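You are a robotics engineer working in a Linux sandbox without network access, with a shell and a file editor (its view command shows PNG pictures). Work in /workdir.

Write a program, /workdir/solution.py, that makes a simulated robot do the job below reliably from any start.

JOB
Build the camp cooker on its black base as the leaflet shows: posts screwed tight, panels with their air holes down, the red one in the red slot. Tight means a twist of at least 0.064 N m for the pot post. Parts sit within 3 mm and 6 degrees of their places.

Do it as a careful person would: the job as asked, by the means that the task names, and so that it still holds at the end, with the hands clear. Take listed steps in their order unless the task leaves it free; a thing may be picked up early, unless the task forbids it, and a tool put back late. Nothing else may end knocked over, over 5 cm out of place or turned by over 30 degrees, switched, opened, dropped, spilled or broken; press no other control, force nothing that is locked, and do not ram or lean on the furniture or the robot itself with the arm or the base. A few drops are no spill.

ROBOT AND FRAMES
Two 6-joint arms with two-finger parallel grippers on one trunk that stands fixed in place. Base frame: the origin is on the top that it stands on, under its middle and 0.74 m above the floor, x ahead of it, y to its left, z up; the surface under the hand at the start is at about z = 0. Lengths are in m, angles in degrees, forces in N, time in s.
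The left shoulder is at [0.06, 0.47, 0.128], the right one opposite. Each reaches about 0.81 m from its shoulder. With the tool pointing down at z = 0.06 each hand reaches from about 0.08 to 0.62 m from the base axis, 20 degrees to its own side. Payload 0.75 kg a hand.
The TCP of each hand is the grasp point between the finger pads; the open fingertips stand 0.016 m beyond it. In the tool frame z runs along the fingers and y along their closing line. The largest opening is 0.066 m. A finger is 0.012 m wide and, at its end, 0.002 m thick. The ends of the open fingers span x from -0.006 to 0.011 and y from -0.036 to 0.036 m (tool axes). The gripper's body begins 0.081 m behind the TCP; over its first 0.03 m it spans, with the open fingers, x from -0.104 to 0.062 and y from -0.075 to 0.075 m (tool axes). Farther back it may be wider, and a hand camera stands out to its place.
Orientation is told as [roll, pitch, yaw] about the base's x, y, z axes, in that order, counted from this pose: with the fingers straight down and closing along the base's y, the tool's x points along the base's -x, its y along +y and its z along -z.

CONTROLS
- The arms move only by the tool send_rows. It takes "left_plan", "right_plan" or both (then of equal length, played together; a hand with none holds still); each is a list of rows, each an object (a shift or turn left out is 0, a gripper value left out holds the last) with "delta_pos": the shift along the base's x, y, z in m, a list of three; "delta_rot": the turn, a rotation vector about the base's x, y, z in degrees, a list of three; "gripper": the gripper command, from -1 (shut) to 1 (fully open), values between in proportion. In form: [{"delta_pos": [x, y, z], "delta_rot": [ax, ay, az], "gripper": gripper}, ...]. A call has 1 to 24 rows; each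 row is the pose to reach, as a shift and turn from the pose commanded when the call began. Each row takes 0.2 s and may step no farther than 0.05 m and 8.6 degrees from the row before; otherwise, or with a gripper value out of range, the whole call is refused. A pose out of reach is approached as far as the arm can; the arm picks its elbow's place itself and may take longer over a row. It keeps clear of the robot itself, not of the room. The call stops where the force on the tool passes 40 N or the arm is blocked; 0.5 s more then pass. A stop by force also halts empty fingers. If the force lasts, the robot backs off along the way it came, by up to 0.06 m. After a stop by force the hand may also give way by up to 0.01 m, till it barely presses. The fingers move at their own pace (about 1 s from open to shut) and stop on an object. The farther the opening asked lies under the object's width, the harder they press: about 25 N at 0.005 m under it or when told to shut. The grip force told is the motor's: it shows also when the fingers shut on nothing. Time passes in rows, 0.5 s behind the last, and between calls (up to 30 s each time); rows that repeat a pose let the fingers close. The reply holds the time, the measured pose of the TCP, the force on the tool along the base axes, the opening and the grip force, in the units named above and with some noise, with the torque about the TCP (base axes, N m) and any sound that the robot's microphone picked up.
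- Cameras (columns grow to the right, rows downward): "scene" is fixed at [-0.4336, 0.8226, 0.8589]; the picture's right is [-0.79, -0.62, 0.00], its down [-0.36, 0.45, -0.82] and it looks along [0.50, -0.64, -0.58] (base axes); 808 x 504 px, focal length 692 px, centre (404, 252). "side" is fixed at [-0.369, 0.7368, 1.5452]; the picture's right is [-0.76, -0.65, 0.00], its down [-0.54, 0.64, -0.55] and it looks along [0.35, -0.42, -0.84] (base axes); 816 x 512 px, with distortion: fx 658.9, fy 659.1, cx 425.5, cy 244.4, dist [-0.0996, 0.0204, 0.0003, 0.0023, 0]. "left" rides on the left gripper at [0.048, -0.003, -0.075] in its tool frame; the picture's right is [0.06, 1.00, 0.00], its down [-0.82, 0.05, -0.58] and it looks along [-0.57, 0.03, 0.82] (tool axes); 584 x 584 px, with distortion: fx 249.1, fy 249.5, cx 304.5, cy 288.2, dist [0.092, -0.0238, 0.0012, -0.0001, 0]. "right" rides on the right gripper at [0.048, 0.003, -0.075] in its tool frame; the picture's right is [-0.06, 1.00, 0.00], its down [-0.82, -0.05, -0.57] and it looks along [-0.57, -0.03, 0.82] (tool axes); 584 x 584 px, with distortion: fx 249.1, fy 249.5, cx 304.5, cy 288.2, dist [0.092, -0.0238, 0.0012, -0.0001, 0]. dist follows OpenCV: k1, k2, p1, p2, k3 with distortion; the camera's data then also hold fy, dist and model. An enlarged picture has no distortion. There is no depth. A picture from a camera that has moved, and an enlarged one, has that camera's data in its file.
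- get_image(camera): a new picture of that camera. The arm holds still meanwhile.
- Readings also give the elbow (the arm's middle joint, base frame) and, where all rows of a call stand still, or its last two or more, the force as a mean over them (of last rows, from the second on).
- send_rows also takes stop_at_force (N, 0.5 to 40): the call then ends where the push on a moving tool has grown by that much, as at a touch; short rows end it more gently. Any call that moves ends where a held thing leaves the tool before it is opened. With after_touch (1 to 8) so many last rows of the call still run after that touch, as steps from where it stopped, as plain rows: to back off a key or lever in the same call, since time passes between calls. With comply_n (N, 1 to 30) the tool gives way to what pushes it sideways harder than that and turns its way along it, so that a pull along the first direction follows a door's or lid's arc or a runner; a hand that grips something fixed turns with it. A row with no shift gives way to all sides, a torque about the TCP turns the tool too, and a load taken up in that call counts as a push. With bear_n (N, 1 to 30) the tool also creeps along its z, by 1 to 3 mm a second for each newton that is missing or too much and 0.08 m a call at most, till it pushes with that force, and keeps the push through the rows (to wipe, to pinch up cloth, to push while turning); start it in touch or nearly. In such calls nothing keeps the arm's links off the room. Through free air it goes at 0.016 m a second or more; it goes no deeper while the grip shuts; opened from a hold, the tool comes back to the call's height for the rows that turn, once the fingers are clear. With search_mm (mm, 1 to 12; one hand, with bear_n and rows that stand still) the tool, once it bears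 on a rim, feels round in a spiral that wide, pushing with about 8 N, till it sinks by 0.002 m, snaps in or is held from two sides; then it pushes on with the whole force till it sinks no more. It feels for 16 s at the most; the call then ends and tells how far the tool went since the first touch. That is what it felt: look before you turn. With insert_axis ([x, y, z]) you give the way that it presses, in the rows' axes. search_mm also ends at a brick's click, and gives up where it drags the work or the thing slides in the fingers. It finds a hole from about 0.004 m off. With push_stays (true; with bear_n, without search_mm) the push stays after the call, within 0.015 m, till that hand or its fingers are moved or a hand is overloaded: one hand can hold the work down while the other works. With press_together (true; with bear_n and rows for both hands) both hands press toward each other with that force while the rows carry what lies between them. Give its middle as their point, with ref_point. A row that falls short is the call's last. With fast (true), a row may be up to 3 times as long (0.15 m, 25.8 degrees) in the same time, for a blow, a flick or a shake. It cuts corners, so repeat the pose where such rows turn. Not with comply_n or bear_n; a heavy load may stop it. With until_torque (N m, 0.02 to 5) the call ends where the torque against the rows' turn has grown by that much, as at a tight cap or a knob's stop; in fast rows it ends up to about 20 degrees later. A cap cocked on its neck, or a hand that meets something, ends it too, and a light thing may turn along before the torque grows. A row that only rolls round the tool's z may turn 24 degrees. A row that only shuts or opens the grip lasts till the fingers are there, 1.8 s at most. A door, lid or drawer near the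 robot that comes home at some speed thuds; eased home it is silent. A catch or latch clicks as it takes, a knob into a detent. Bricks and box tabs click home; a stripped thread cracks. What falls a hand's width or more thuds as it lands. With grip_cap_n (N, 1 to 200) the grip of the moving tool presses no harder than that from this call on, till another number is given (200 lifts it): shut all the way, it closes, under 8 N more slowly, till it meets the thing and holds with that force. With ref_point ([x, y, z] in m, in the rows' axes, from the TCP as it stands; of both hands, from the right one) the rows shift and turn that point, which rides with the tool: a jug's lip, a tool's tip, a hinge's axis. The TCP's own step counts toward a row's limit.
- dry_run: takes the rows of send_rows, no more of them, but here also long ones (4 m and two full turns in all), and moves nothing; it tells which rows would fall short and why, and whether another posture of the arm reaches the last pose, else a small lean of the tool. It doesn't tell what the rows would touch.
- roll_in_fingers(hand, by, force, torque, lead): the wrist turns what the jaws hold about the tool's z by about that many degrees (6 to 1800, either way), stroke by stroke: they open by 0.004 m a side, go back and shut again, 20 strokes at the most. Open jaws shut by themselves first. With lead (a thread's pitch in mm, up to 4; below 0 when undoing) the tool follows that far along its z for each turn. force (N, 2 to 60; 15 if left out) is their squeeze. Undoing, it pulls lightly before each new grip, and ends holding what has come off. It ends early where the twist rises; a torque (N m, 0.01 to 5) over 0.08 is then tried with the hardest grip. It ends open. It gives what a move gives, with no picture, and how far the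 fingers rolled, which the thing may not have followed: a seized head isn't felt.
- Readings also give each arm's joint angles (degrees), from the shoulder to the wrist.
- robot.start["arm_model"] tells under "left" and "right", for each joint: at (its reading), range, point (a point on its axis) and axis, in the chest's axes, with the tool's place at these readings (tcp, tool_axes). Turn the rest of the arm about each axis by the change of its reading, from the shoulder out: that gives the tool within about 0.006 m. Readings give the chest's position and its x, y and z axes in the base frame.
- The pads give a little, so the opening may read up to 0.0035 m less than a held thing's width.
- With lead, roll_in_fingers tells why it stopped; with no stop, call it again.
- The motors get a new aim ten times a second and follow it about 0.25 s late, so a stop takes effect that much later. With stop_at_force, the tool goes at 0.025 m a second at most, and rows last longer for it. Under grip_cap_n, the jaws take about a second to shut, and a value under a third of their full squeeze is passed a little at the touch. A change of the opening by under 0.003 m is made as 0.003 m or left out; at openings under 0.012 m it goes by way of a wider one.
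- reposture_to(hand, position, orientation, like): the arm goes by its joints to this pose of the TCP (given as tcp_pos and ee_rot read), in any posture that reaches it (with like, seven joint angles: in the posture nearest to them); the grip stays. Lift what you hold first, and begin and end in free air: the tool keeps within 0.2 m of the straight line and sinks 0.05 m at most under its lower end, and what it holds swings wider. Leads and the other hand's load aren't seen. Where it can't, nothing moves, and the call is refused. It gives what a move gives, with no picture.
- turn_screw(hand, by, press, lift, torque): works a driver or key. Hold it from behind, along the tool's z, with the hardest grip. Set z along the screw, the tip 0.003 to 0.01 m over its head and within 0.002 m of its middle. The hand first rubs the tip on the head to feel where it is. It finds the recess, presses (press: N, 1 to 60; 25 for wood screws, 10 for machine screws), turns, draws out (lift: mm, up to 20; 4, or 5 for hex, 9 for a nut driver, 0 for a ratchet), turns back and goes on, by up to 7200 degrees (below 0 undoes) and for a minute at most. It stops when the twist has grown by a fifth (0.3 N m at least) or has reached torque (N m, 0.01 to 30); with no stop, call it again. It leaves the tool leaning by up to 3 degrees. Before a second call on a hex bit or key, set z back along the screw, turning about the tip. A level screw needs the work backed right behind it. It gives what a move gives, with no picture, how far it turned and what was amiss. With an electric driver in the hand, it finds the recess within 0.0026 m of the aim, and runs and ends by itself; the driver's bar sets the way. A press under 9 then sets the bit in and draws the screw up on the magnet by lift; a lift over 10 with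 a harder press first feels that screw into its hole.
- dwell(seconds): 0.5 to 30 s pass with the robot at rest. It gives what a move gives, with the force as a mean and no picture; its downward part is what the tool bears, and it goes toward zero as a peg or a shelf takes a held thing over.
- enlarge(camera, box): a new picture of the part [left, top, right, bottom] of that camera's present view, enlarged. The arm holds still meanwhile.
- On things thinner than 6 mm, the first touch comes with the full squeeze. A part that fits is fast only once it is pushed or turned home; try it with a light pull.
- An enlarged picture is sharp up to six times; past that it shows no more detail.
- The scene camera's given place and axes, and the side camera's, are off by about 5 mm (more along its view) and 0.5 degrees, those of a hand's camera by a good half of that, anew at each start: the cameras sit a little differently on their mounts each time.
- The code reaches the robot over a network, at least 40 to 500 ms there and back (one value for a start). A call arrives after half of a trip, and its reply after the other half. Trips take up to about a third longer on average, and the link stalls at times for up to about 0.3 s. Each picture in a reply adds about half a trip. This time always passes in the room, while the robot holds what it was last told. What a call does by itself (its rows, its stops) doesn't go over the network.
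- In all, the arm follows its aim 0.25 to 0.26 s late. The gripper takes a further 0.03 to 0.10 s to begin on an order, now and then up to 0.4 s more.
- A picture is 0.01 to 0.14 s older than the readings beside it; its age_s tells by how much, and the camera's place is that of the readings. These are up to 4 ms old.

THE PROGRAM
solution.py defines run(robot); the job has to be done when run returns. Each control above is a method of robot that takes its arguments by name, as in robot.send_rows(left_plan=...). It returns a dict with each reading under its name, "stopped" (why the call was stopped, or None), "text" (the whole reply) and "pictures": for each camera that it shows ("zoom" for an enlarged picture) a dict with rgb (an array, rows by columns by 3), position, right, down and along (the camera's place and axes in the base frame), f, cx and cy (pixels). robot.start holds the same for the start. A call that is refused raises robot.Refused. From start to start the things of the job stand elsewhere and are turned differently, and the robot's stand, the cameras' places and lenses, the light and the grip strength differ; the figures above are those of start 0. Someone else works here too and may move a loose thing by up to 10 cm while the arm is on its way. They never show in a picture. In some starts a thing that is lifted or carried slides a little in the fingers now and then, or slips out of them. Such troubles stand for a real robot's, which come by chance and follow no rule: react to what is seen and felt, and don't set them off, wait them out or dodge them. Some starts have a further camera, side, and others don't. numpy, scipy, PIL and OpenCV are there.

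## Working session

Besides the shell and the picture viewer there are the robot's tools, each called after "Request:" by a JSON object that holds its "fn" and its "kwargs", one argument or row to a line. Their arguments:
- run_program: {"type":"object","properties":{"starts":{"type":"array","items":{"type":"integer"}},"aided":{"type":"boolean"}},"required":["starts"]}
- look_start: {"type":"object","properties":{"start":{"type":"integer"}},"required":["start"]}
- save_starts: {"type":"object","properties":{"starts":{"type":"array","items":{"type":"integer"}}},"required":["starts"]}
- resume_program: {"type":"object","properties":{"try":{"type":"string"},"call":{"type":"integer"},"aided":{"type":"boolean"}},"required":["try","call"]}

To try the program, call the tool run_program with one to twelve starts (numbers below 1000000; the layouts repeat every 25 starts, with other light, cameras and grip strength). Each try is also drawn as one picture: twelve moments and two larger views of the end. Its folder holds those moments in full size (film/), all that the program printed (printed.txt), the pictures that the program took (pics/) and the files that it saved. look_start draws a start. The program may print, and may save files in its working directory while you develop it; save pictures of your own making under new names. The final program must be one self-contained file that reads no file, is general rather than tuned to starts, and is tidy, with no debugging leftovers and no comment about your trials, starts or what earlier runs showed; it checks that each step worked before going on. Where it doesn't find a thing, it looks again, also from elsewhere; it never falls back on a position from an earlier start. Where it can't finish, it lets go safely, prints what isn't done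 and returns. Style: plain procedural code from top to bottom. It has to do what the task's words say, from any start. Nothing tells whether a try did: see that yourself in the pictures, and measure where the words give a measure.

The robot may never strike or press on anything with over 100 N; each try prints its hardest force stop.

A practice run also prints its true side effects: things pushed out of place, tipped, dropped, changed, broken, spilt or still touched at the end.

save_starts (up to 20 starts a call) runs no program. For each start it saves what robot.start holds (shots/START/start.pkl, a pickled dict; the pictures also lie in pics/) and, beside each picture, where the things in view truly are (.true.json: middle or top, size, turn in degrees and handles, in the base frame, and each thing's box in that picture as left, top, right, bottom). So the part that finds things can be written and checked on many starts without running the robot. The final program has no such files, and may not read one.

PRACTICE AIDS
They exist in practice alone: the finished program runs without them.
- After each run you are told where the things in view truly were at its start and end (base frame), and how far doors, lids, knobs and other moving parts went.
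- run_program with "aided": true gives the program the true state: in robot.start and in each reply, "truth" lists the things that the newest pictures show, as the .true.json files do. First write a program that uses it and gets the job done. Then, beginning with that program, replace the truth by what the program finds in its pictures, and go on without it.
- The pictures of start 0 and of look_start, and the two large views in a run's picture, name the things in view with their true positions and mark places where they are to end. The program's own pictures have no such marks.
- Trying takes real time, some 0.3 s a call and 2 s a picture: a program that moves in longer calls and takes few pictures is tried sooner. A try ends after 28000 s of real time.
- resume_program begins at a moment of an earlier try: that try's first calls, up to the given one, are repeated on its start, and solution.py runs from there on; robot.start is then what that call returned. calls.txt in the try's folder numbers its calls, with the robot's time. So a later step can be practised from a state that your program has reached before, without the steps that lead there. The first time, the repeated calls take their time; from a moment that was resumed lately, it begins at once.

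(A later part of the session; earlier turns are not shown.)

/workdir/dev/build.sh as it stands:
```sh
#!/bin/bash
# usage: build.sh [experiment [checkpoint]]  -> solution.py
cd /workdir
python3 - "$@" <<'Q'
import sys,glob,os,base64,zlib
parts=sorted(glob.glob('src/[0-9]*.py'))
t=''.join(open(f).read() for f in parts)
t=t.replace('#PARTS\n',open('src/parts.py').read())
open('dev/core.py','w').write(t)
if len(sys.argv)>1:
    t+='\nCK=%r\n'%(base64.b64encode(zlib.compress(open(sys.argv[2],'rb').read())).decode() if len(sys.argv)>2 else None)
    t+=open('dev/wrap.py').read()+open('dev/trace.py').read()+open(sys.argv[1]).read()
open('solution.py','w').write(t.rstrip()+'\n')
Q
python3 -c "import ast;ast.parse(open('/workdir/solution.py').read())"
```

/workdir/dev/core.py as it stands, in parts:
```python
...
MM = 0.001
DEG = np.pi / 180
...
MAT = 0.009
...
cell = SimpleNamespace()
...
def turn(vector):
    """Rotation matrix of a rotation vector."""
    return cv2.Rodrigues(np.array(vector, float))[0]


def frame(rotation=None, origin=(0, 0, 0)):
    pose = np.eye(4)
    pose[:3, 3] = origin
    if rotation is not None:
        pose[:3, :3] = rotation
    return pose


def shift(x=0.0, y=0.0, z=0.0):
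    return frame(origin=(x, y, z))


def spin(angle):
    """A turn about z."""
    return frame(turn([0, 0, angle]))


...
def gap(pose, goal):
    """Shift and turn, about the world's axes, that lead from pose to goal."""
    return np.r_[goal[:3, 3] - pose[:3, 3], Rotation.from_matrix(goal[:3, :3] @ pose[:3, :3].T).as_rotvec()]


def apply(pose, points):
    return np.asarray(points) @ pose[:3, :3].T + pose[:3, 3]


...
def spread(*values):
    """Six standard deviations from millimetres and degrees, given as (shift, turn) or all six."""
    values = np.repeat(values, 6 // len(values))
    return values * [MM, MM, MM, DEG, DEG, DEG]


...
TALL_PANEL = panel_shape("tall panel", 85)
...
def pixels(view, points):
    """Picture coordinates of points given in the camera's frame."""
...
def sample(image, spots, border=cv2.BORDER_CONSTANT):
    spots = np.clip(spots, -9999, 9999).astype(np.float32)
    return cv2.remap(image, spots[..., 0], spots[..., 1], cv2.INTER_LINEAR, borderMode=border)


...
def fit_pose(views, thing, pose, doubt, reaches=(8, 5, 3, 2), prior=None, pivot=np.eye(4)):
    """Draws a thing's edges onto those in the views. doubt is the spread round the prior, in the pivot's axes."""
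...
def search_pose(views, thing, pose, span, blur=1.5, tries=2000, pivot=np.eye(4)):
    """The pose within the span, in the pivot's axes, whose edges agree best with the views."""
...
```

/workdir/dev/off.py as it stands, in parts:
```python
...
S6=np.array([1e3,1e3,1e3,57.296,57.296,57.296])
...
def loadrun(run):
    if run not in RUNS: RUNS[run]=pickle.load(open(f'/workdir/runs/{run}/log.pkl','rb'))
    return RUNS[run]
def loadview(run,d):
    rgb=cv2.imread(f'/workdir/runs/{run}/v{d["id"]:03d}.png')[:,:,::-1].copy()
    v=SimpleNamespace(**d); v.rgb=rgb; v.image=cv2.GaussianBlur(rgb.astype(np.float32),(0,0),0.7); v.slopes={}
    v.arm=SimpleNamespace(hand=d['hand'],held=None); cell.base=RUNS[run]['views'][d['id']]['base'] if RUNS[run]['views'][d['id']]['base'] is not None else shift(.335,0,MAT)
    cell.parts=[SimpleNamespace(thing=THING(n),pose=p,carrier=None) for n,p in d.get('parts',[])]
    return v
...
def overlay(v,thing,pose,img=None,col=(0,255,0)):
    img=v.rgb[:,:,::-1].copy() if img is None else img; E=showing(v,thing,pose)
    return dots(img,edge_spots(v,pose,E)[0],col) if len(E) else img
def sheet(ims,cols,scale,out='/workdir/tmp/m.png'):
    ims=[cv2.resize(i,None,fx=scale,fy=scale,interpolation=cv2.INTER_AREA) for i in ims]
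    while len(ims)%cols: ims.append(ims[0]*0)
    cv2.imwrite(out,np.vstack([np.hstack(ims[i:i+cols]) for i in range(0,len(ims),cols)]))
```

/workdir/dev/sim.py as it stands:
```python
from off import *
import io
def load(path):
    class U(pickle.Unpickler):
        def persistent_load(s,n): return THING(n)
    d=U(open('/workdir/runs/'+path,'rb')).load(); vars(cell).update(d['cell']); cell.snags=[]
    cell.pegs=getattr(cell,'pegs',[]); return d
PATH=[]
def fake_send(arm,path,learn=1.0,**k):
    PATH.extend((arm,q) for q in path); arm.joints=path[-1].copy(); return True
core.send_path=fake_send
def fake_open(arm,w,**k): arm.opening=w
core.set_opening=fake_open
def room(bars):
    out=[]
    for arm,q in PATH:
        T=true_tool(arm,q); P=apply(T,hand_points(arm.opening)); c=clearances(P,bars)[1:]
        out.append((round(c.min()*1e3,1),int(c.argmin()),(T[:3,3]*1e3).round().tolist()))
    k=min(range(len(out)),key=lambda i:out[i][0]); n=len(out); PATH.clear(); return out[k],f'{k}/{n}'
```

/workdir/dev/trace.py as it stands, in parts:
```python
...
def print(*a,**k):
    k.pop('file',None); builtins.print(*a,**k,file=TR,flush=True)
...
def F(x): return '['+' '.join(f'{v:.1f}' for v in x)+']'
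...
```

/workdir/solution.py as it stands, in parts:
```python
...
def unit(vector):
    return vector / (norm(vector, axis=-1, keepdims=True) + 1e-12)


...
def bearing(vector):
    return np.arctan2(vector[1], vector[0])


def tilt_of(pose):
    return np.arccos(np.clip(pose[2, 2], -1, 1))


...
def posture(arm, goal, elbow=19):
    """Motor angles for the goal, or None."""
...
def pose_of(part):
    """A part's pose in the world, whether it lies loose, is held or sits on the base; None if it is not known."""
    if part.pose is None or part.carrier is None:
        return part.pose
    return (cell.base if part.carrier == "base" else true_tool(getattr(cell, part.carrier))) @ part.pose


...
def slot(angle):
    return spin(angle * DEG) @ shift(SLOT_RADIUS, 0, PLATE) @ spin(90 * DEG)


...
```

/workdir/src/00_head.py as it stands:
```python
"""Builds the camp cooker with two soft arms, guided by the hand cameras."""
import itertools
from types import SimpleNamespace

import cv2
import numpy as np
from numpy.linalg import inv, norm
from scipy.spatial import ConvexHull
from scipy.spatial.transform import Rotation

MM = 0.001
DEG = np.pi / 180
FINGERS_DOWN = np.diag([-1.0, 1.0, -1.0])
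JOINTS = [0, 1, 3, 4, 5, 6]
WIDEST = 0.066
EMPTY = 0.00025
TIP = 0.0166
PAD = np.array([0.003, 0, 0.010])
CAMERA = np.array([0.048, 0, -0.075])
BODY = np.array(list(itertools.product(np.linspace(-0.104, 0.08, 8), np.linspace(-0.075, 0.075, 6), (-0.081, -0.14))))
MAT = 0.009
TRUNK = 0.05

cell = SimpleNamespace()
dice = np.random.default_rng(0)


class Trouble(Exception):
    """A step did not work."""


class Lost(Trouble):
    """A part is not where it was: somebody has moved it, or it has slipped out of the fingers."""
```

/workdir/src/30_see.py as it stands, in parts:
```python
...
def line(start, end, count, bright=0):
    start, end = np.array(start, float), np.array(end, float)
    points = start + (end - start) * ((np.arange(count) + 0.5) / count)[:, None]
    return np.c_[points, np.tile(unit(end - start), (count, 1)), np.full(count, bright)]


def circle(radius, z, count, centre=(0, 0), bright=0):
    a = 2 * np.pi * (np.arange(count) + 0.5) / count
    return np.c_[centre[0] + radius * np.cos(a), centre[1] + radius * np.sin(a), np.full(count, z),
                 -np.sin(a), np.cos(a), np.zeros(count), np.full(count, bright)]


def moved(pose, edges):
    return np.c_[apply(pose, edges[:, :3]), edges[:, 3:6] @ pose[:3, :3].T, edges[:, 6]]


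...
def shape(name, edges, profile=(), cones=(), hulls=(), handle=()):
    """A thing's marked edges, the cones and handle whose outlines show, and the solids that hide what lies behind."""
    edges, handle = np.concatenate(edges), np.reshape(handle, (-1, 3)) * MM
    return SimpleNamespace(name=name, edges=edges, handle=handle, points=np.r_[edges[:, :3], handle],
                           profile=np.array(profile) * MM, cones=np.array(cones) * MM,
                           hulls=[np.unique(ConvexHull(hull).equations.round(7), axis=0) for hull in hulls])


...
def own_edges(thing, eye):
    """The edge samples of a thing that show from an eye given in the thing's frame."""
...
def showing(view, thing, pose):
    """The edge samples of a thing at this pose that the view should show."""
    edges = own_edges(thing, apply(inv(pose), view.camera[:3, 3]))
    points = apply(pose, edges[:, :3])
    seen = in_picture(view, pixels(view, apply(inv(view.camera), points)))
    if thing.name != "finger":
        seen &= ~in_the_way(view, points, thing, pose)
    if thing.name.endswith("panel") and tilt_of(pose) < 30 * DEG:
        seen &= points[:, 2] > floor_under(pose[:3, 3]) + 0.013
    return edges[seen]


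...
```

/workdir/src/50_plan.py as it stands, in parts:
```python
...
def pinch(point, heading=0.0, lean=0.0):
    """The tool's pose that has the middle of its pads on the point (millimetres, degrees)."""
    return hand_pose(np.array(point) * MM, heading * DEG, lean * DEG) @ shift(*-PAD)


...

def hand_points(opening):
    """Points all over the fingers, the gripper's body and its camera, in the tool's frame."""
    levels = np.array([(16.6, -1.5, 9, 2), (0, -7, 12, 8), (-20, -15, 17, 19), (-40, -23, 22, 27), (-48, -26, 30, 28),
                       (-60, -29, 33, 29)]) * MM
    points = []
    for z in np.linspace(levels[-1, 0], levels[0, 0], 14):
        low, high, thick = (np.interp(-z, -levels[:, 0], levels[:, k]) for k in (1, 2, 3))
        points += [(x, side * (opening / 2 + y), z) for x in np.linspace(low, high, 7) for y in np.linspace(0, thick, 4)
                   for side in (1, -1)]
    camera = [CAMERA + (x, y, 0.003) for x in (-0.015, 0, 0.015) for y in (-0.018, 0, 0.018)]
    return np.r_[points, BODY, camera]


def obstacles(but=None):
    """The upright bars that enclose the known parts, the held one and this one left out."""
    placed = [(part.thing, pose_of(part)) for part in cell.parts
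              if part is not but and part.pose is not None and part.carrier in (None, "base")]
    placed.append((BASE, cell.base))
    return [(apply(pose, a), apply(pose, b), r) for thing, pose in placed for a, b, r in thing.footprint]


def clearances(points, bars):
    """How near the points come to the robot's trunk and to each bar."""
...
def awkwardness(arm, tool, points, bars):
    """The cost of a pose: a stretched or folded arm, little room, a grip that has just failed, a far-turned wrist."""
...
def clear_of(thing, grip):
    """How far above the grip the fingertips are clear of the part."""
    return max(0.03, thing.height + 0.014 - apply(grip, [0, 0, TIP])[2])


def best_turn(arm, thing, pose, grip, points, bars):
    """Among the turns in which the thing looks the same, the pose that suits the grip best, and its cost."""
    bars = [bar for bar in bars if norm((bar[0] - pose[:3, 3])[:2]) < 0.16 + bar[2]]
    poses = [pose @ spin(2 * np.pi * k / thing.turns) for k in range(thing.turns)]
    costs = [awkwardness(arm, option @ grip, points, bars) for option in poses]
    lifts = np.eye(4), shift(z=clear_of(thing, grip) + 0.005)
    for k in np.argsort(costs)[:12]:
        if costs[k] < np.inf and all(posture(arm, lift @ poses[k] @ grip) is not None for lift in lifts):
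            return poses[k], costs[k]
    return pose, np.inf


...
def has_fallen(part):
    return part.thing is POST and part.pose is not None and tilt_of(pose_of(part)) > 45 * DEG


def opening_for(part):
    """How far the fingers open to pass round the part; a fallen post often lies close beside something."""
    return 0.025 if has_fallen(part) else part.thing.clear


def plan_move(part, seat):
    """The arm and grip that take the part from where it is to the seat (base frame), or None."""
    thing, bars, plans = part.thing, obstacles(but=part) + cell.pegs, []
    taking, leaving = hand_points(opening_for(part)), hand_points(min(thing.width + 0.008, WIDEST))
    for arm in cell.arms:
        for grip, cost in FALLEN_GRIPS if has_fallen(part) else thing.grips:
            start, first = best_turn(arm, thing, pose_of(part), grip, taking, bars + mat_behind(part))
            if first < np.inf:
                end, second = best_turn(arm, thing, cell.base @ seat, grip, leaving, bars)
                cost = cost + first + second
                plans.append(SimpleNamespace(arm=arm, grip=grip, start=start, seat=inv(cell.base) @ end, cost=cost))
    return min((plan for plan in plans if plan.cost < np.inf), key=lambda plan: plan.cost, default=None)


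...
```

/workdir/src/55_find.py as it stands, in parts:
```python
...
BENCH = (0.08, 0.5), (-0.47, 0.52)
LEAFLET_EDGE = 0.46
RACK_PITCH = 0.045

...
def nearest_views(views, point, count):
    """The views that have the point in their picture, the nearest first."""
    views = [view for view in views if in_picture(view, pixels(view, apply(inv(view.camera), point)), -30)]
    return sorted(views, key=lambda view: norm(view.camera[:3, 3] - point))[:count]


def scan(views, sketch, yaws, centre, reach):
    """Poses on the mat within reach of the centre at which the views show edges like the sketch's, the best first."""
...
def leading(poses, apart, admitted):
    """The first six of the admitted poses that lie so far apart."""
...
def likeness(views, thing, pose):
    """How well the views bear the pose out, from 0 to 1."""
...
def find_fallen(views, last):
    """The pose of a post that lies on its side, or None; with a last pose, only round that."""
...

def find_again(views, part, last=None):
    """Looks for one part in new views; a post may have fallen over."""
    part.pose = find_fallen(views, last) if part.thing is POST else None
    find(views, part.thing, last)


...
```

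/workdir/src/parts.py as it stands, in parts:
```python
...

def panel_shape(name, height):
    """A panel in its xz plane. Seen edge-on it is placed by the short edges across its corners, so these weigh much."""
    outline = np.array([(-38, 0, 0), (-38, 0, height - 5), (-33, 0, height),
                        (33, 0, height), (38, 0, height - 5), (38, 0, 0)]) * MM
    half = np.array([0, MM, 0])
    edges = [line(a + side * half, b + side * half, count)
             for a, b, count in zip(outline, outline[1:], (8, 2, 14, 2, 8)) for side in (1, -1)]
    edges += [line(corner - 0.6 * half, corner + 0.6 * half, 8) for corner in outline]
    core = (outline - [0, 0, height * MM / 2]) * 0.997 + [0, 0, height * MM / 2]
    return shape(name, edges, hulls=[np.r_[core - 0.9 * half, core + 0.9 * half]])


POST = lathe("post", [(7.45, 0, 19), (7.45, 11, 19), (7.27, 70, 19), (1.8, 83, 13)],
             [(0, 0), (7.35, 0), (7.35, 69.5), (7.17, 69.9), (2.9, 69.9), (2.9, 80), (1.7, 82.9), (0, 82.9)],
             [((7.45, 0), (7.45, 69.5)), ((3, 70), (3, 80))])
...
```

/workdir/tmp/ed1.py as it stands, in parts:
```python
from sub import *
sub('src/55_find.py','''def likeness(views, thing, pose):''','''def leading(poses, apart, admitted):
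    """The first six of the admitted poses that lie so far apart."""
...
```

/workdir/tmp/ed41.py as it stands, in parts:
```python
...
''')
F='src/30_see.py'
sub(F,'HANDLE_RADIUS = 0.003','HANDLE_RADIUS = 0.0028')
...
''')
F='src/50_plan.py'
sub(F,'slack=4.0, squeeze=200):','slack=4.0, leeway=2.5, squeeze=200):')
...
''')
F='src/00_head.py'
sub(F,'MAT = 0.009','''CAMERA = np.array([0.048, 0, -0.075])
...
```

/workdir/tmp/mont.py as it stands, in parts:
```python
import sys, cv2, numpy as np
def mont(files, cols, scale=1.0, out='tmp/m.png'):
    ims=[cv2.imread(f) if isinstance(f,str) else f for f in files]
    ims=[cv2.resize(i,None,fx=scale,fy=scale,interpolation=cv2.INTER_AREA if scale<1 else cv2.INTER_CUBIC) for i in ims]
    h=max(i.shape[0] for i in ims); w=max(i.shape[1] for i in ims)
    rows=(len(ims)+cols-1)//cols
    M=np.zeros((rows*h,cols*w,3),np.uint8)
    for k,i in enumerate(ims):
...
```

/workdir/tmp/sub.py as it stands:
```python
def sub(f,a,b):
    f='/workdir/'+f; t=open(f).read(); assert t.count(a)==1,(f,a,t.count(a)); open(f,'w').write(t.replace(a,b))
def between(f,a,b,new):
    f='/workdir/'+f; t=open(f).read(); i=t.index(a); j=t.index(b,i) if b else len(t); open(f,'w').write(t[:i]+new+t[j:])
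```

View /workdir/tmp/m.png

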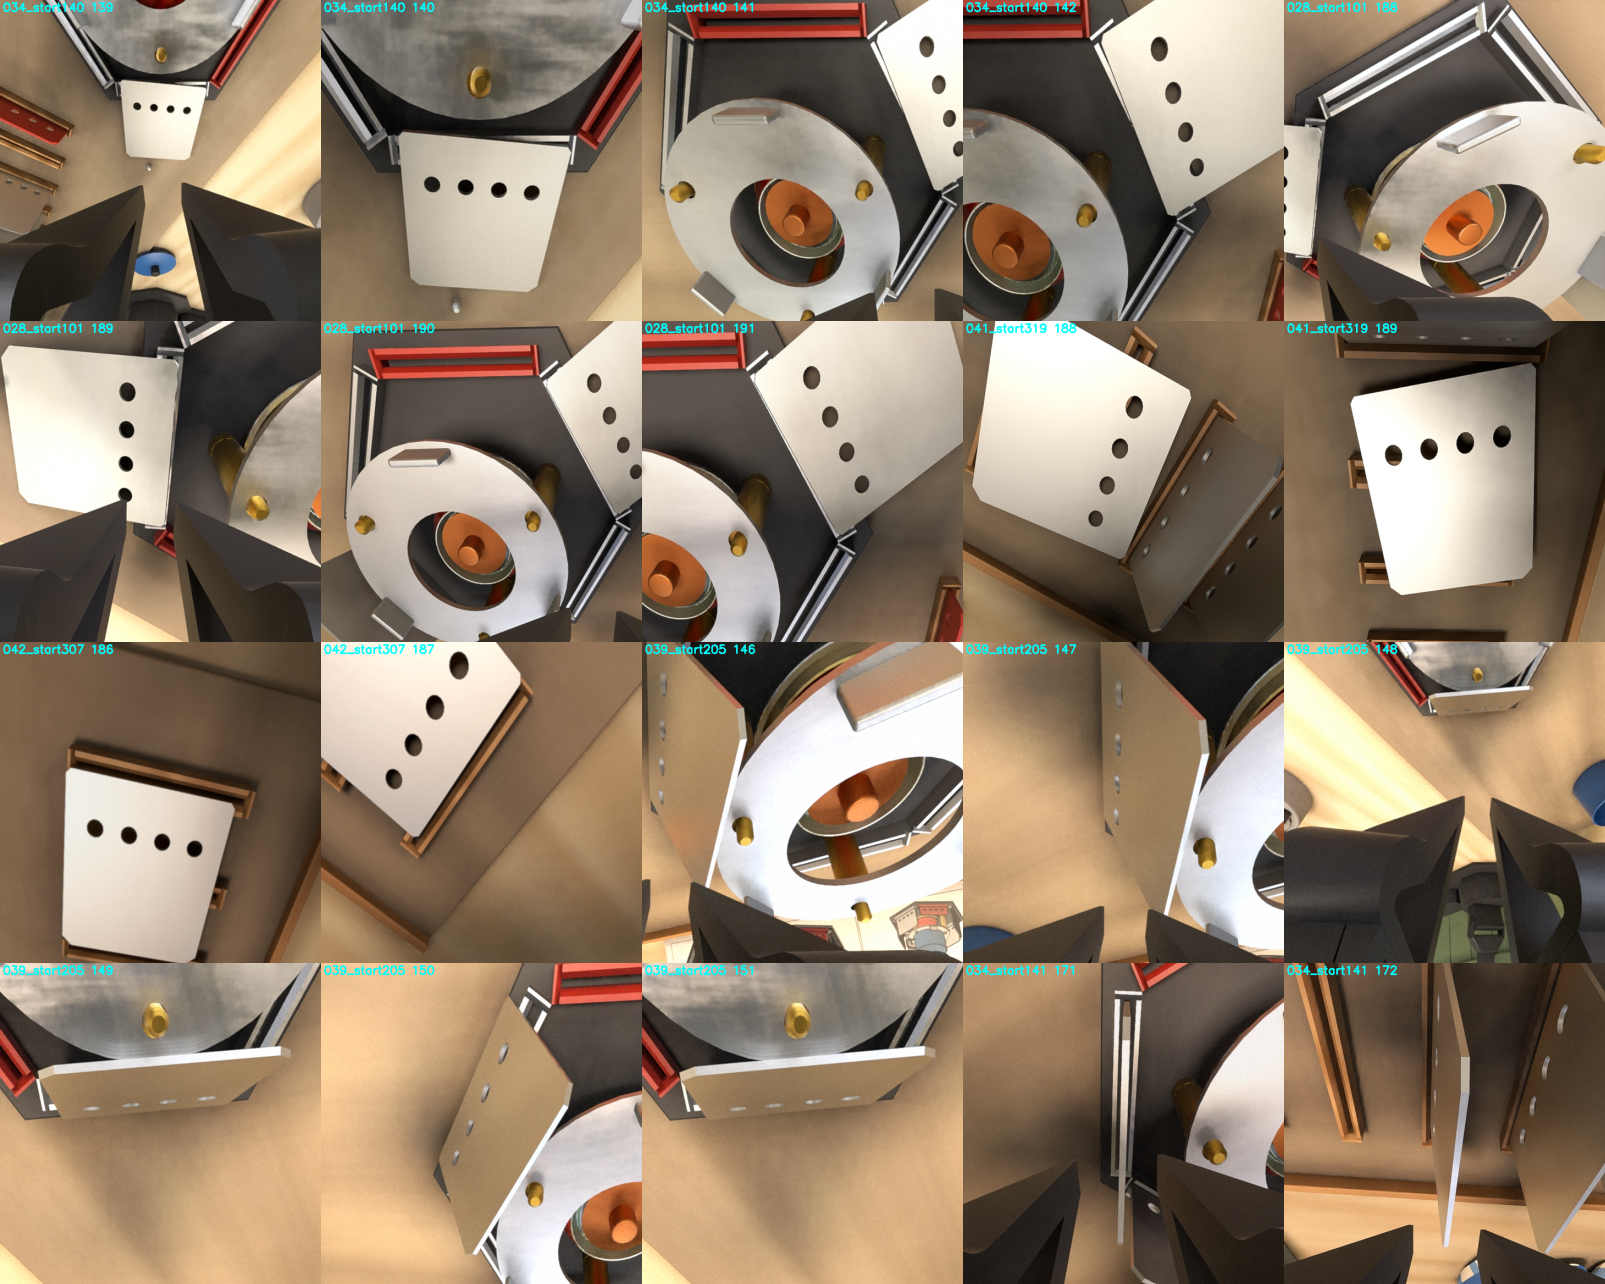

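```bash
cd /workdir && cat > tmp/tp4.py <<'E'
import sys; sys.path.insert(0,'/workdir/dev')
from off import *
def flat(c,yaw,tilt): return shift(*c)@spin(yaw*DEG)@frame(turn([tilt*DEG,0,0]))@shift(z=-0.0425)
ims=[]
for run,ids,pose in (('041_start319',[189],flat([0.406,0.227,0.022],9,90)),('034_start140',[140],flat([0.278,0.043,0.023],-154,107))):
    d=loadrun(run); V=[loadview(run,d['views'][i]) for i in ids]; cell.parts=[]
    b=[t for t in d['start']['truth'] if t['name']=='cooker base'][0]
    pose=cell.base@inv(shift(b['centre'][0],b['centre'][1],MAT)@spin((b['yaw']+90)*DEG))@pose
    g=search_pose(V,TALL_PANEL,pose,spread(6,3),2,6000); f=fit_pose(V,TALL_PANEL,g,spread(5,4)); print(f.share,gap(pose,f.pose)*S6)
    v=V[0]; s=np.sign(apply(inv(f.pose),v.camera[:3,3])[1])
    x,z=np.meshgrid(np.arange(-45,45,0.1),np.arange(-5,90,0.1)); P=np.stack([x,np.full_like(x,s),z],-1)*MM
    im=sample(v.rgb.astype(np.float32),pixels(v,apply(inv(v.camera)@f.pose,P))).astype(np.uint8); ims.append(im[:,:,::-1])
    n,l,st,c=cv2.connectedComponentsWithStats((im.mean(2)<130).astype(np.uint8))
    for k in range(1,n):
        if 500<st[k,4]<9000: print(c[k]*0.1-[45,5],st[k,2:4]*0.1)
sheet(ims,2,0.5)
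E
python3 tmp/tp4.py; grep -n "red panel" runs/042_start30[0-9]/trace.txt | head -5; ls runs | grep -E "^04[0-9]" | tr '\n' ' '
```

```text
0.7878787878787878 [ 0.12 -1.79  1.61  3.57  2.08 -0.44]
[24.09 19.6 ] [8.  8.1]
[ 7.99 19.73] [7.9 7.9]
[-23.99  19.96] [7.6 7.8]
[-8.03 19.86] [7.7 7.8]
0.7936507936507936 [-0.    2.39  1.62 -1.27 -2.73 -1.11]
[-24.03  19.54] [7.8 8. ]
[-8.16 19.5 ] [7.7 7.9]
[ 7.73 19.47] [7.6 7.9]
[23.64 19.42] [7.6 7.8]
[43.15 87.14] [5.4 6.4]
runs/042_start307/trace.txt:162:      fit91 c67 v[28, 27, 29] red panel share 0.68 n 139 at [388.82 111.76   9.04] tilt 7.6 d [ 1.5  -0.67 -1.06 -0.67  0.1   1.  ]
runs/042_start307/trace.txt:163:   examine red panel True 0.38 [388.7 105.8 9.0]
runs/042_start307/trace.txt:164:      fit92 c67 v[29, 30, 13] red panel share 0.08 n 13 at [385.78 385.34  10.79] tilt 8.7 d [ 0.55  0.72 -0.96  0.63  0.76 -0.69]
runs/042_start307/trace.txt:165:   examine red panel True 0.00 [387.1 392.0 9.0]
runs/042_start307/trace.txt:166:      fit93 c67 v[28, 27, 29] red panel share 0.66 n 136 at [387.83 111.14   9.83] tilt 6.7 d [ 1.63  0.39  0.37  0.97 -1.19  0.42]
040_start305 040_start314 040_start320 041_start300 041_start301 041_start302 041_start303 041_start304 041_start306 041_start318 041_start319 041_start321 041_start322 041_start323 041_start324 042_start307 042_start308 042_start309 042_start310 042_start311 042_start312 042_start313 042_start315 042_start316 042_start318 042_start319 042_start322 043_start312 044_start312 045_start325 045_start326 045_start327 045_start328 045_start329 045_start330 045_start331 045_start332 045_start333 045_start334 045_start335 045_start336 046_start100 046_start101 046_start104 046_start105 047_start100 047_start101 047_start102 047_start103 047_start104 047_start105 047_start106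 047_start107 048_start100 048_start101 048_start104 048_start105 048_start106 048_start108 048_start109 048_start113 049_start100 049_start101 049_start102 049_start105 049_start106 049_start107 
```

```bash
cd /workdir/tmp && cat > e70.py <<'E'
from sub import *
between('src/parts.py','def panel_shape','POST = lathe','''def air_holes(bright=0):
    return np.concatenate([circle(0.004, 0, 8, (x, 0), bright) for x in (-0.024, -0.008, 0.008, 0.024)])


def panel_shape(name, height):
    """A panel in its xz plane. Edge-on the short edges across its corners weigh much; face-on its air holes show."""
    outline = np.array([(-38, 0, 0), (-38, 0, height - 5), (-33, 0, height),
                        (33, 0, height), (38, 0, height - 5), (38, 0, 0)]) * MM
    half = np.array([0, MM, 0])
    edges = [line(a + side * half, b + side * half, count)
             for a, b, count in zip(outline, outline[1:], (8, 2, 14, 2, 8)) for side in (1, -1)]
    corners = [line(corner - 0.6 * half, corner + 0.6 * half, 8) for corner in outline]
    foot = [line(outline[0] + side * half, outline[-1] + side * half, 8) for side in (1, -1)]
    holes = [moved(HOLE_ROW @ frame(turn([90 * DEG, 0, 0]), side * half), air_holes()) for side in (1, -1)]
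    core = (outline - [0, 0, height * MM / 2]) * 0.997 + [0, 0, height * MM / 2]
    hulls = [np.r_[core - 0.9 * half, core + 0.9 * half]]
    panel = shape(name, edges + corners, hulls=hulls)
    panel.face = shape(name, edges + foot + holes, hulls=hulls)
    return panel


def is_toppled(thing, pose):
    return thing.name.endswith("panel") and tilt_of(pose) > 15 * DEG


HOLE_ROW = shift(z=0.0198)
''')
sub('src/30_see.py','''    edges = own_edges(thing, apply(inv(pose), view.camera[:3, 3]))
    points = apply(pose, edges[:, :3])
''','''    eye = apply(inv(pose), view.camera[:3, 3])
    edges = own_edges(thing.face if is_toppled(thing, pose) and abs(unit(eye)[1]) > 0.25 else thing, eye)
    points = apply(pose, edges[:, :3])
''')
sub('src/55_find.py','''def find_again(views, part, last=None):
    """Looks for one part in new views; a post may have fallen over."""
    part.pose = find_fallen(views, last) if part.thing is POST else None
''','''def find_toppled(views, thing, last):
    """The pose of a panel that leans or lies somewhere, found by its row of air holes, or None."""
    centre, reach = (np.zeros(3), 0.6) if last is None else (last[:3, 3], 0.17)
    row, found = shape("air holes", [moved(HOLE_ROW, air_holes(bright=-1))]), []
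    for rough in leading(scan(views, row, range(0, 180, 5), centre, reach), 0.008, lambda pose: pose[0, 3] < LEAFLET_EDGE):
        near = nearest_views(views, rough[:3, 3], 3)
        for lean in -100, -76, -52, -28, 28, 52, 76, 100:
            pose = rough @ HOLE_ROW @ frame(turn([lean * DEG, 0, 0])) @ inv(HOLE_ROW)
            pose = search_pose(near, thing, pose, spread(3, 7, 7, 14, 6, 6), 1.3, 2000, HOLE_ROW)
            found.append((likeness(near, thing, pose), pose))
    cell.found = found
    merit, pose = max(found, key=lambda entry: entry[0], default=(0, None))
    return pose if merit > 0.3 else None


def find_again(views, part, last=None):
    """Looks for one part in new views; a post may have fallen over."""
    part.pose = find_fallen(views, last) if part.thing is POST else None
''')
E
python3 e70.py && cd .. && dev/build.sh && cp keep/clean_059.py solution.py && cat > tmp/tp5.py <<'E'
import sys,time; sys.path.insert(0,'/workdir/dev')
from off import *
ims=[]
for run,lo in (('034_start141',173),('041_start319',188),('042_start307',186),('037_start205',543),('034_start140',139),('028_start101',188),('039_start205',146),('028_start102',158)):
    d=loadrun(run); ids=[i for i,v in d['views'].items() if i>=lo and v['dist'] is not None][:3]
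    V=[loadview(run,d['views'][i]) for i in ids]
    T=[t for t in d['views'][ids[0]]['truth'] if 'panel' in t['name'] and t['tilt']>15][0]
    b=[t for t in d['start']['truth'] if t['name']=='cooker base'][0]
    W=cell.base@inv(shift(b['centre'][0],b['centre'][1],MAT)@spin((b['yaw']+90)*DEG)); c=apply(W,T['centre'])
    t0=time.time(); p=find_toppled(V,TALL_PANEL,shift(*c)); F=sorted(cell.found,key=lambda e:-e[0])
    print(run,T['tilt'],f'{time.time()-t0:.0f}s')
    for m,q in F[:5]: print('    %.2f'%m,(apply(q,[0,0,0.0425])-c)*1e3,'tilt %.0f'%(tilt_of(q)/DEG),'low %.0f'%(apply(q,TALL_PANEL.points)[:,2].min()*1e3))
    v=V[0]; im=overlay(v,TALL_PANEL,F[0][1]); u=pixels(v,apply(inv(v.camera),c)).astype(int).clip(100,484); ims.append(im[u[1]-100:u[1]+100,u[0]-100:u[0]+100])
sheet(ims,4,2)
E
python3 tmp/tp5.py
```

```text
034_start141 32 11s
    0.46 [1.64 4.76 2.08] tilt 39 low 14
    0.42 [ 1.71  5.15 -1.3 ] tilt 40 low 11
    0.35 [  2.56  10.45 -22.86] tilt 106 low 7
    0.34 [-14.12   4.39   3.15] tilt 38 low 14
    0.34 [  1.19 -30.44  -1.78] tilt 58 low 17
041_start319 90 11s
    0.75 [-0.19 -1.38  1.53] tilt 99 low 16
    0.73 [-0.26 -1.51  0.03] tilt 92 low 18
    0.65 [-0.07 -0.51  4.38] tilt 74 low 13
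    0.46 [-7.83 42.23 -2.08] tilt 101 low 9
    0.46 [-6.04 38.94 12.42] tilt 51 low 4
042_start307 90 12s
    0.75 [ 4.92 -2.79 -1.45] tilt 94 low 17
    0.74 [ 4.8  -2.98 -3.36] tilt 93 low 14
    0.62 [ 5.53 -2.15  6.12] tilt 74 low 12
    0.56 [ 5.46  0.25 11.22] tilt 54 low 8
    0.44 [ 4.51 41.62 -5.68] tilt 102 low 7
037_start205 38 10s
    0.49 [-1.68  2.34  2.32] tilt 41 low 20
    0.48 [-1.85  2.71 -0.54] tilt 42 low 17
    0.40 [13.64  4.95 -1.29] tilt 48 low 21
    0.40 [ -3.58   7.5  -26.42] tilt 113 low 8
    0.39 [ -2.78   6.08 -10.07] tilt 54 low 13
034_start140 107 10s
    0.66 [1.34 1.8  0.66] tilt 111 low 6
    0.52 [1.19 0.42 9.55] tilt 63 low 10
    0.51 [1.75 0.44 4.41] tilt 65 low 9
    0.46 [ 19.49 -35.67  16.37] tilt 64 low 20
    0.45 [ 19.09 -34.47  20.26] tilt 59 low 20
028_start101 107 10s
    0.68 [ 4.37  2.26 -2.14] tilt 110 low 5
    0.62 [ 5.13  1.96 -5.52] tilt 103 low 6
    0.52 [5.   1.12 2.51] tilt 69 low 7
    0.45 [ 27.98 -33.42  11.91] tilt 72 low 19
    0.42 [ 26.1  -31.34  17.7 ] tilt 55 low 15
039_start205 23 10s
    0.40 [ 2.53  2.15 -1.62] tilt 23 low 17
    0.26 [ 3.13  4.96 -3.69] tilt 33 low 16
    0.23 [ 6.37  8.47 -6.1 ] tilt 53 low 25
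    0.20 [74.   12.23 -7.7 ] tilt 31 low 13
    0.20 [64.66  1.68 -6.74] tilt 31 low 10
028_start102 90 9s
    0.45 [-4.44 -0.54  5.55] tilt 96 low 8
    0.43 [-4.57 -0.31  7.51] tilt 95 low 12
    0.37 [-4.54  0.05 14.49] tilt 65 low 1
    0.34 [-6.8   4.97 21.48] tilt 41 low -2
    0.30 [-13.59  42.16  11.36] tilt 76 low 8
```

View /workdir/tmp/m.png

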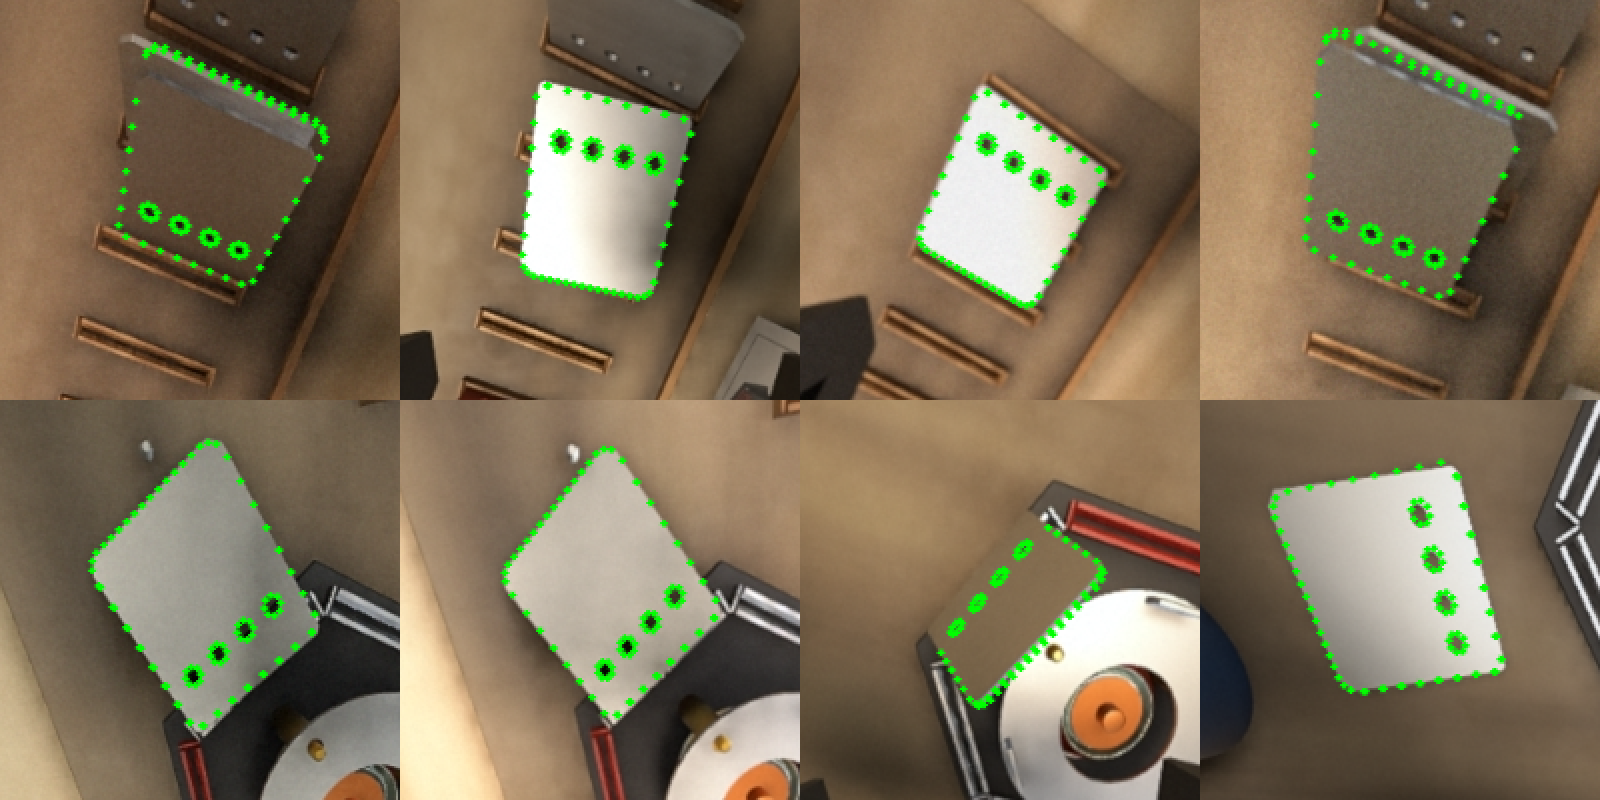

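```bash
cd /workdir/tmp && cat > e71.py <<'E'
from sub import *
# ---- planning
sub('src/50_plan.py','''def best_turn(arm, thing, pose, grip, points, bars):''','''def way_out(thing, pose, grip):
    """The shift that takes the fingers clear of the part: upward, or back along a toppled panel."""
    if is_toppled(thing, pose):
        return shift(z=0.008) @ shift(*pose[:3, :3] @ unit(grip[:3, 2] * [1, 0, 1]) * -0.035)
    return shift(z=clear_of(thing, grip))


def best_turn(arm, thing, pose, grip, points, bars):''')
sub('src/50_plan.py','''    lifts = np.eye(4), shift(z=clear_of(thing, grip) + 0.005)
    for k in np.argsort(costs)[:12]:
''','''    for k in np.argsort(costs)[:12]:
        lifts = np.eye(4), shift(z=0.005) @ way_out(thing, poses[k], grip)
''')
sub('src/50_plan.py','''def plan_move(part, seat):
    """The arm and grip that take the part from where it is to the seat (base frame), or None."""
''','''def plan_scoops(arm, part, bars):
    """Grips on the edge of a toppled panel, the best first. The fingers may be banked against it to clear the mat."""
    top, points, plans = round(part.thing.top / MM), hand_points(opening_for(part)), []
    edges = [(-32 * np.sign(lean), z, lean) for lean in (-70, -60, -50, 50, 60, 70) for z in range(top - 9, 27, -6)]
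    edges += [(x, top - 7, lean) for x in (-24, 0, 24) for lean in (-30, 0, 30)]
    for (x, z, lean), angle in itertools.product(edges, (-54, -45, -30, -15, 0, 15, 30, 45, 54)):
        hold, bank = pinch((x, 0, z), 0, lean), shift(z=0.013) @ frame(turn([angle * DEG, 0, 0])) @ shift(z=-0.013)
        swept = np.r_[points, apply(inv(bank) @ shift(z=-0.015) @ bank, points)]
        start, cost = best_turn(arm, part.thing, pose_of(part), hold @ bank, swept, bars + [WHOLE_MAT, LEAFLET])
        plans.append(SimpleNamespace(arm=arm, grip=hold @ bank, hold=hold, start=start, cost=cost + (angle / 12) ** 2))
    return sorted((plan for plan in plans if plan.cost < 100), key=lambda plan: plan.cost)


def standing_room(arm, thing, grips, bars):
    """The best free place on the mat where the arm has all these grips on an upright panel, and its cost."""
    points, foot = hand_points(thing.clear), line((-0.042, 0, 0), (0.042, 0, 0), 12)[:, :3]
    spots = [cell.base @ shift(-0.025, y) @ spin(yaw * DEG)
             for y in np.arange(-0.27, 0.38, 0.04) for yaw in range(0, 360, 20)]
    options = [(sum(awkwardness(arm, spot @ grip, points, bars) for grip in grips), spot)
               for spot in spots if clearances(apply(spot, foot) * [1, 1, 0], bars).min() > 0.008]
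    for cost, spot in sorted(options, key=lambda option: option[0]):
        poses = [shift(z=z) @ spot @ grip for grip in grips for z in (0, 0.03)]
        if cost < np.inf and all(posture(arm, pose, 24) is not None for pose in poses):
            return spot, cost
    return None, np.inf


def plan_rescue(part, seat):
    """The plan that scoops a toppled panel up, stands it on the mat and takes it from there to the seat, or None."""
    thing, bars, plans = part.thing, obstacles(but=part) + cell.pegs, []
    for arm in cell.arms:
        ends = [(*best_turn(arm, thing, cell.base @ seat, grip, hand_points(0.01), bars), grip, cost)
                for grip, cost in thing.grips]
        end, last, grip, _ = min(ends, key=lambda option: option[1] + option[3])
        for scoop in plan_scoops(arm, part, bars) if last < np.inf else []:
            if all(scoop.cost + last + 5 < plan.cost for plan in plans):
                spot, cost = standing_room(arm, thing, (scoop.hold, grip), bars + [LEAFLET])
                plans.append(SimpleNamespace(arm=arm, grip=grip, start=spot, seat=inv(cell.base) @ end, scoop=scoop,
                                             cost=scoop.cost + cost + last))
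    return min((plan for plan in plans if plan.cost < np.inf), key=lambda plan: plan.cost, default=None)


def plan_move(part, seat):
    """The arm and grip that take the part from where it is to the seat (base frame), or None."""
    if is_toppled(part.thing, pose_of(part)):
        return plan_rescue(part, seat)
''')
sub('src/50_plan.py','''    return 0.025 if has_fallen(part) else part.thing.clear''','''    return 0.025 if has_fallen(part) else 0.022 if is_toppled(part.thing, pose_of(part)) else part.thing.clear''')
sub('src/50_plan.py','''

def hand_points(opening):''','''WHOLE_MAT = np.array([0, 0, MAT]), np.array([0, 0, MAT]), 1.0
LEAFLET = np.array([LEAFLET_EDGE + 0.14, -1, 0.4]), np.array([LEAFLET_EDGE + 0.14, 1, 0.4]), 0.1


def hand_points(opening):''')
sub('src/55_find.py','LEAFLET_EDGE = 0.46\n','')
sub('src/00_head.py','TRUNK = 0.05\n','TRUNK = 0.05\nLEAFLET_EDGE = 0.46\n')
E
python3 e71.py && cd .. && dev/build.sh && cp keep/clean_059.py solution.py && cat > tmp/tp6.py <<'E'
import sys,time; sys.path.insert(0,'/workdir/dev')
from sim import *
def flat(c,yaw,tilt): return shift(*c)@spin(yaw*DEG)@frame(turn([tilt*DEG,0,0]))@shift(z=-0.0425)
ANG=(-60,-120,0,60,120)
def desc(g): return '(%.0f %.0f lean %.0f)'%(*apply(g,PAD)[[0,2]]*1e3,np.degrees(np.arctan2(g[0,2],-g[2,2])))
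for ck in sys.argv[1:]:
  for k in range(5):
    for kind in ('lean+','lean-red','flat-','flat+'):
        if kind=='lean-red' and k or kind=='flat-' and not k or kind=='lean+' and k==4 or kind=='flat+' and k<4: continue
        d=load(ck); talls=sorted([p for p in cell.parts if p.thing is TALL_PANEL],key=lambda p:p.pose[1,3])
        rack=lambda j: cell.base@shift(0.065,0.2+0.045*j)
        for j in range(k): talls[j].pose=talls[j].seat=slot(ANG[j]); talls[j].carrier='base'
        for j in range(k+1): cell.pegs.append((*apply(rack(j),[(-0.037,0,0.012),(0.037,0,0.012)]),0.0055))
        p=talls[k]
        if kind=='lean+': p.pose=rack(k)@flat([0.0,0.029,0.037],0,-33)
        if kind=='lean-red': p.pose=rack(k)@flat([0.0,-0.035,0.04],0,48)
        if kind=='flat-': p.pose=rack(k)@flat([-0.002,-0.043,0.013],3,90)
        if kind=='flat+': p.pose=rack(k)@flat([-0.002,0.04,0.007],3,-98)
        t0=time.time(); pl=plan_move(p,slot(ANG[k]))
        if pl is None: print(k,kind,None,f'{time.time()-t0:.0f}s',len(plan_scoops(cell.left,p,obstacles(p)+cell.pegs))); continue
        s=pl.scoop; T=s.start@s.grip; bars=obstacles(p)+cell.pegs+[WHOLE_MAT,LEAFLET]
        print(k,kind,pl.arm.hand,'cost %.1f scoop %.1f'%(pl.cost,s.cost),desc(s.hold),'bank %.0f'%np.degrees(np.arcsin(s.grip[1,2])),'axis',T[:3,2],'room',np.sort(clearances(apply(T,hand_points(0.022)),bars))[:3]*1e3,'q',np.degrees(posture(pl.arm,T)).round(),'spot',(apply(inv(cell.base),pl.start[:3,3])[1]*1e3).round(),round(bearing(pl.start[:3,0])/DEG),desc(pl.grip),f'{time.time()-t0:.0f}s')
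print(np.degrees(cell.left.limits).round().tolist())
E
python3 tmp/tp6.py 042_start307/ck_14.pkl
```

```text
0 lean+ right cost 24.9 scoop 21.1 (-32 34 lean 60) bank 45 axis [ 0.6   0.42 -0.68] room [10.78 10.82 14.97] q [ 73.  58.  42. -41.  46.  47.] spot -150.0 1 (0 77 lean 0) 2s
0 lean-red right cost 17.0 scoop 13.9 (0 78 lean 0) bank -15 axis [-0.01  0.54 -0.84] room [ 3.33 13.56 15.06] q [53. 47. 52. 22. 56. 40.] spot -190.0 41 (0 77 lean 0) 2s
1 lean+ left cost 18.1 scoop 13.0 (-24 78 lean 0) bank 30 axis [ 0.   -0.05 -1.  ] room [ 7.14 14.9  32.83] q [ 35.  10. 105.   4.  62.  36.] spot 330.0 -39 (0 77 lean 30) 6s
1 flat- left cost 56.9 scoop 50.8 (32 58 lean -50) bank 45 axis [ 0.51  0.49 -0.71] room [-16.52   1.17   4.44] q [  66.   36.   86.  -42.   79. -142.] spot 250.0 -139 (0 77 lean 30) 9s
2 lean+ left cost 15.6 scoop 13.0 (-24 78 lean 0) bank 30 axis [ 0.   -0.05 -1.  ] room [ 7.2  14.85 33.92] q [ 29.   6. 111.   4.  61.  30.] spot 330.0 -39 (0 77 lean 30) 6s
2 flat- left cost 63.4 scoop 60.2 (-32 58 lean 70) bank -45 axis [ 0.64  0.29 -0.71] room [1.17 5.02 5.02] q [ 65.  24. 110. -54.  59.  34.] spot 130.0 -19 (0 77 lean 30) 7s
3 lean+ left cost 16.9 scoop 12.7 (-24 78 lean 0) bank 30 axis [ 0.   -0.05 -1.  ] room [ 7.24 35.01 49.24] q [ 23.   2. 115.   4.  60.  23.] spot 330.0 -39 (0 77 lean 0) 6s
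3 flat- left cost 65.0 scoop 60.2 (-32 58 lean 70) bank -45 axis [ 0.64  0.29 -0.71] room [1.17 5.02 5.02] q [ 62.  18. 119. -57.  55.  37.] spot 130.0 -19 (0 77 lean 0) 7s
4 flat- left cost 58.5 scoop 55.2 (-32 58 lean 70) bank -45 axis [ 0.64  0.29 -0.71] room [1.17 5.02 5.02] q [ 58.  13. 128. -62.  51.  40.] spot 130.0 -19 (0 77 lean 0) 6s
4 flat+ left cost 72.3 scoop 68.9 (-32 28 lean 50) bank -54 axis [-0.41 -0.52 -0.75] room [-68.92  -2.49   7.59] q [  1.  31.  95.  32.  82. 121.] spot 130.0 -19 (0 77 lean 0) 10s
[[-175.0, 175.0], [-104.0, 70.0], [2.0, 178.0], [-175.0, 175.0], [-105.0, 126.0], [-175.0, 175.0]]
```

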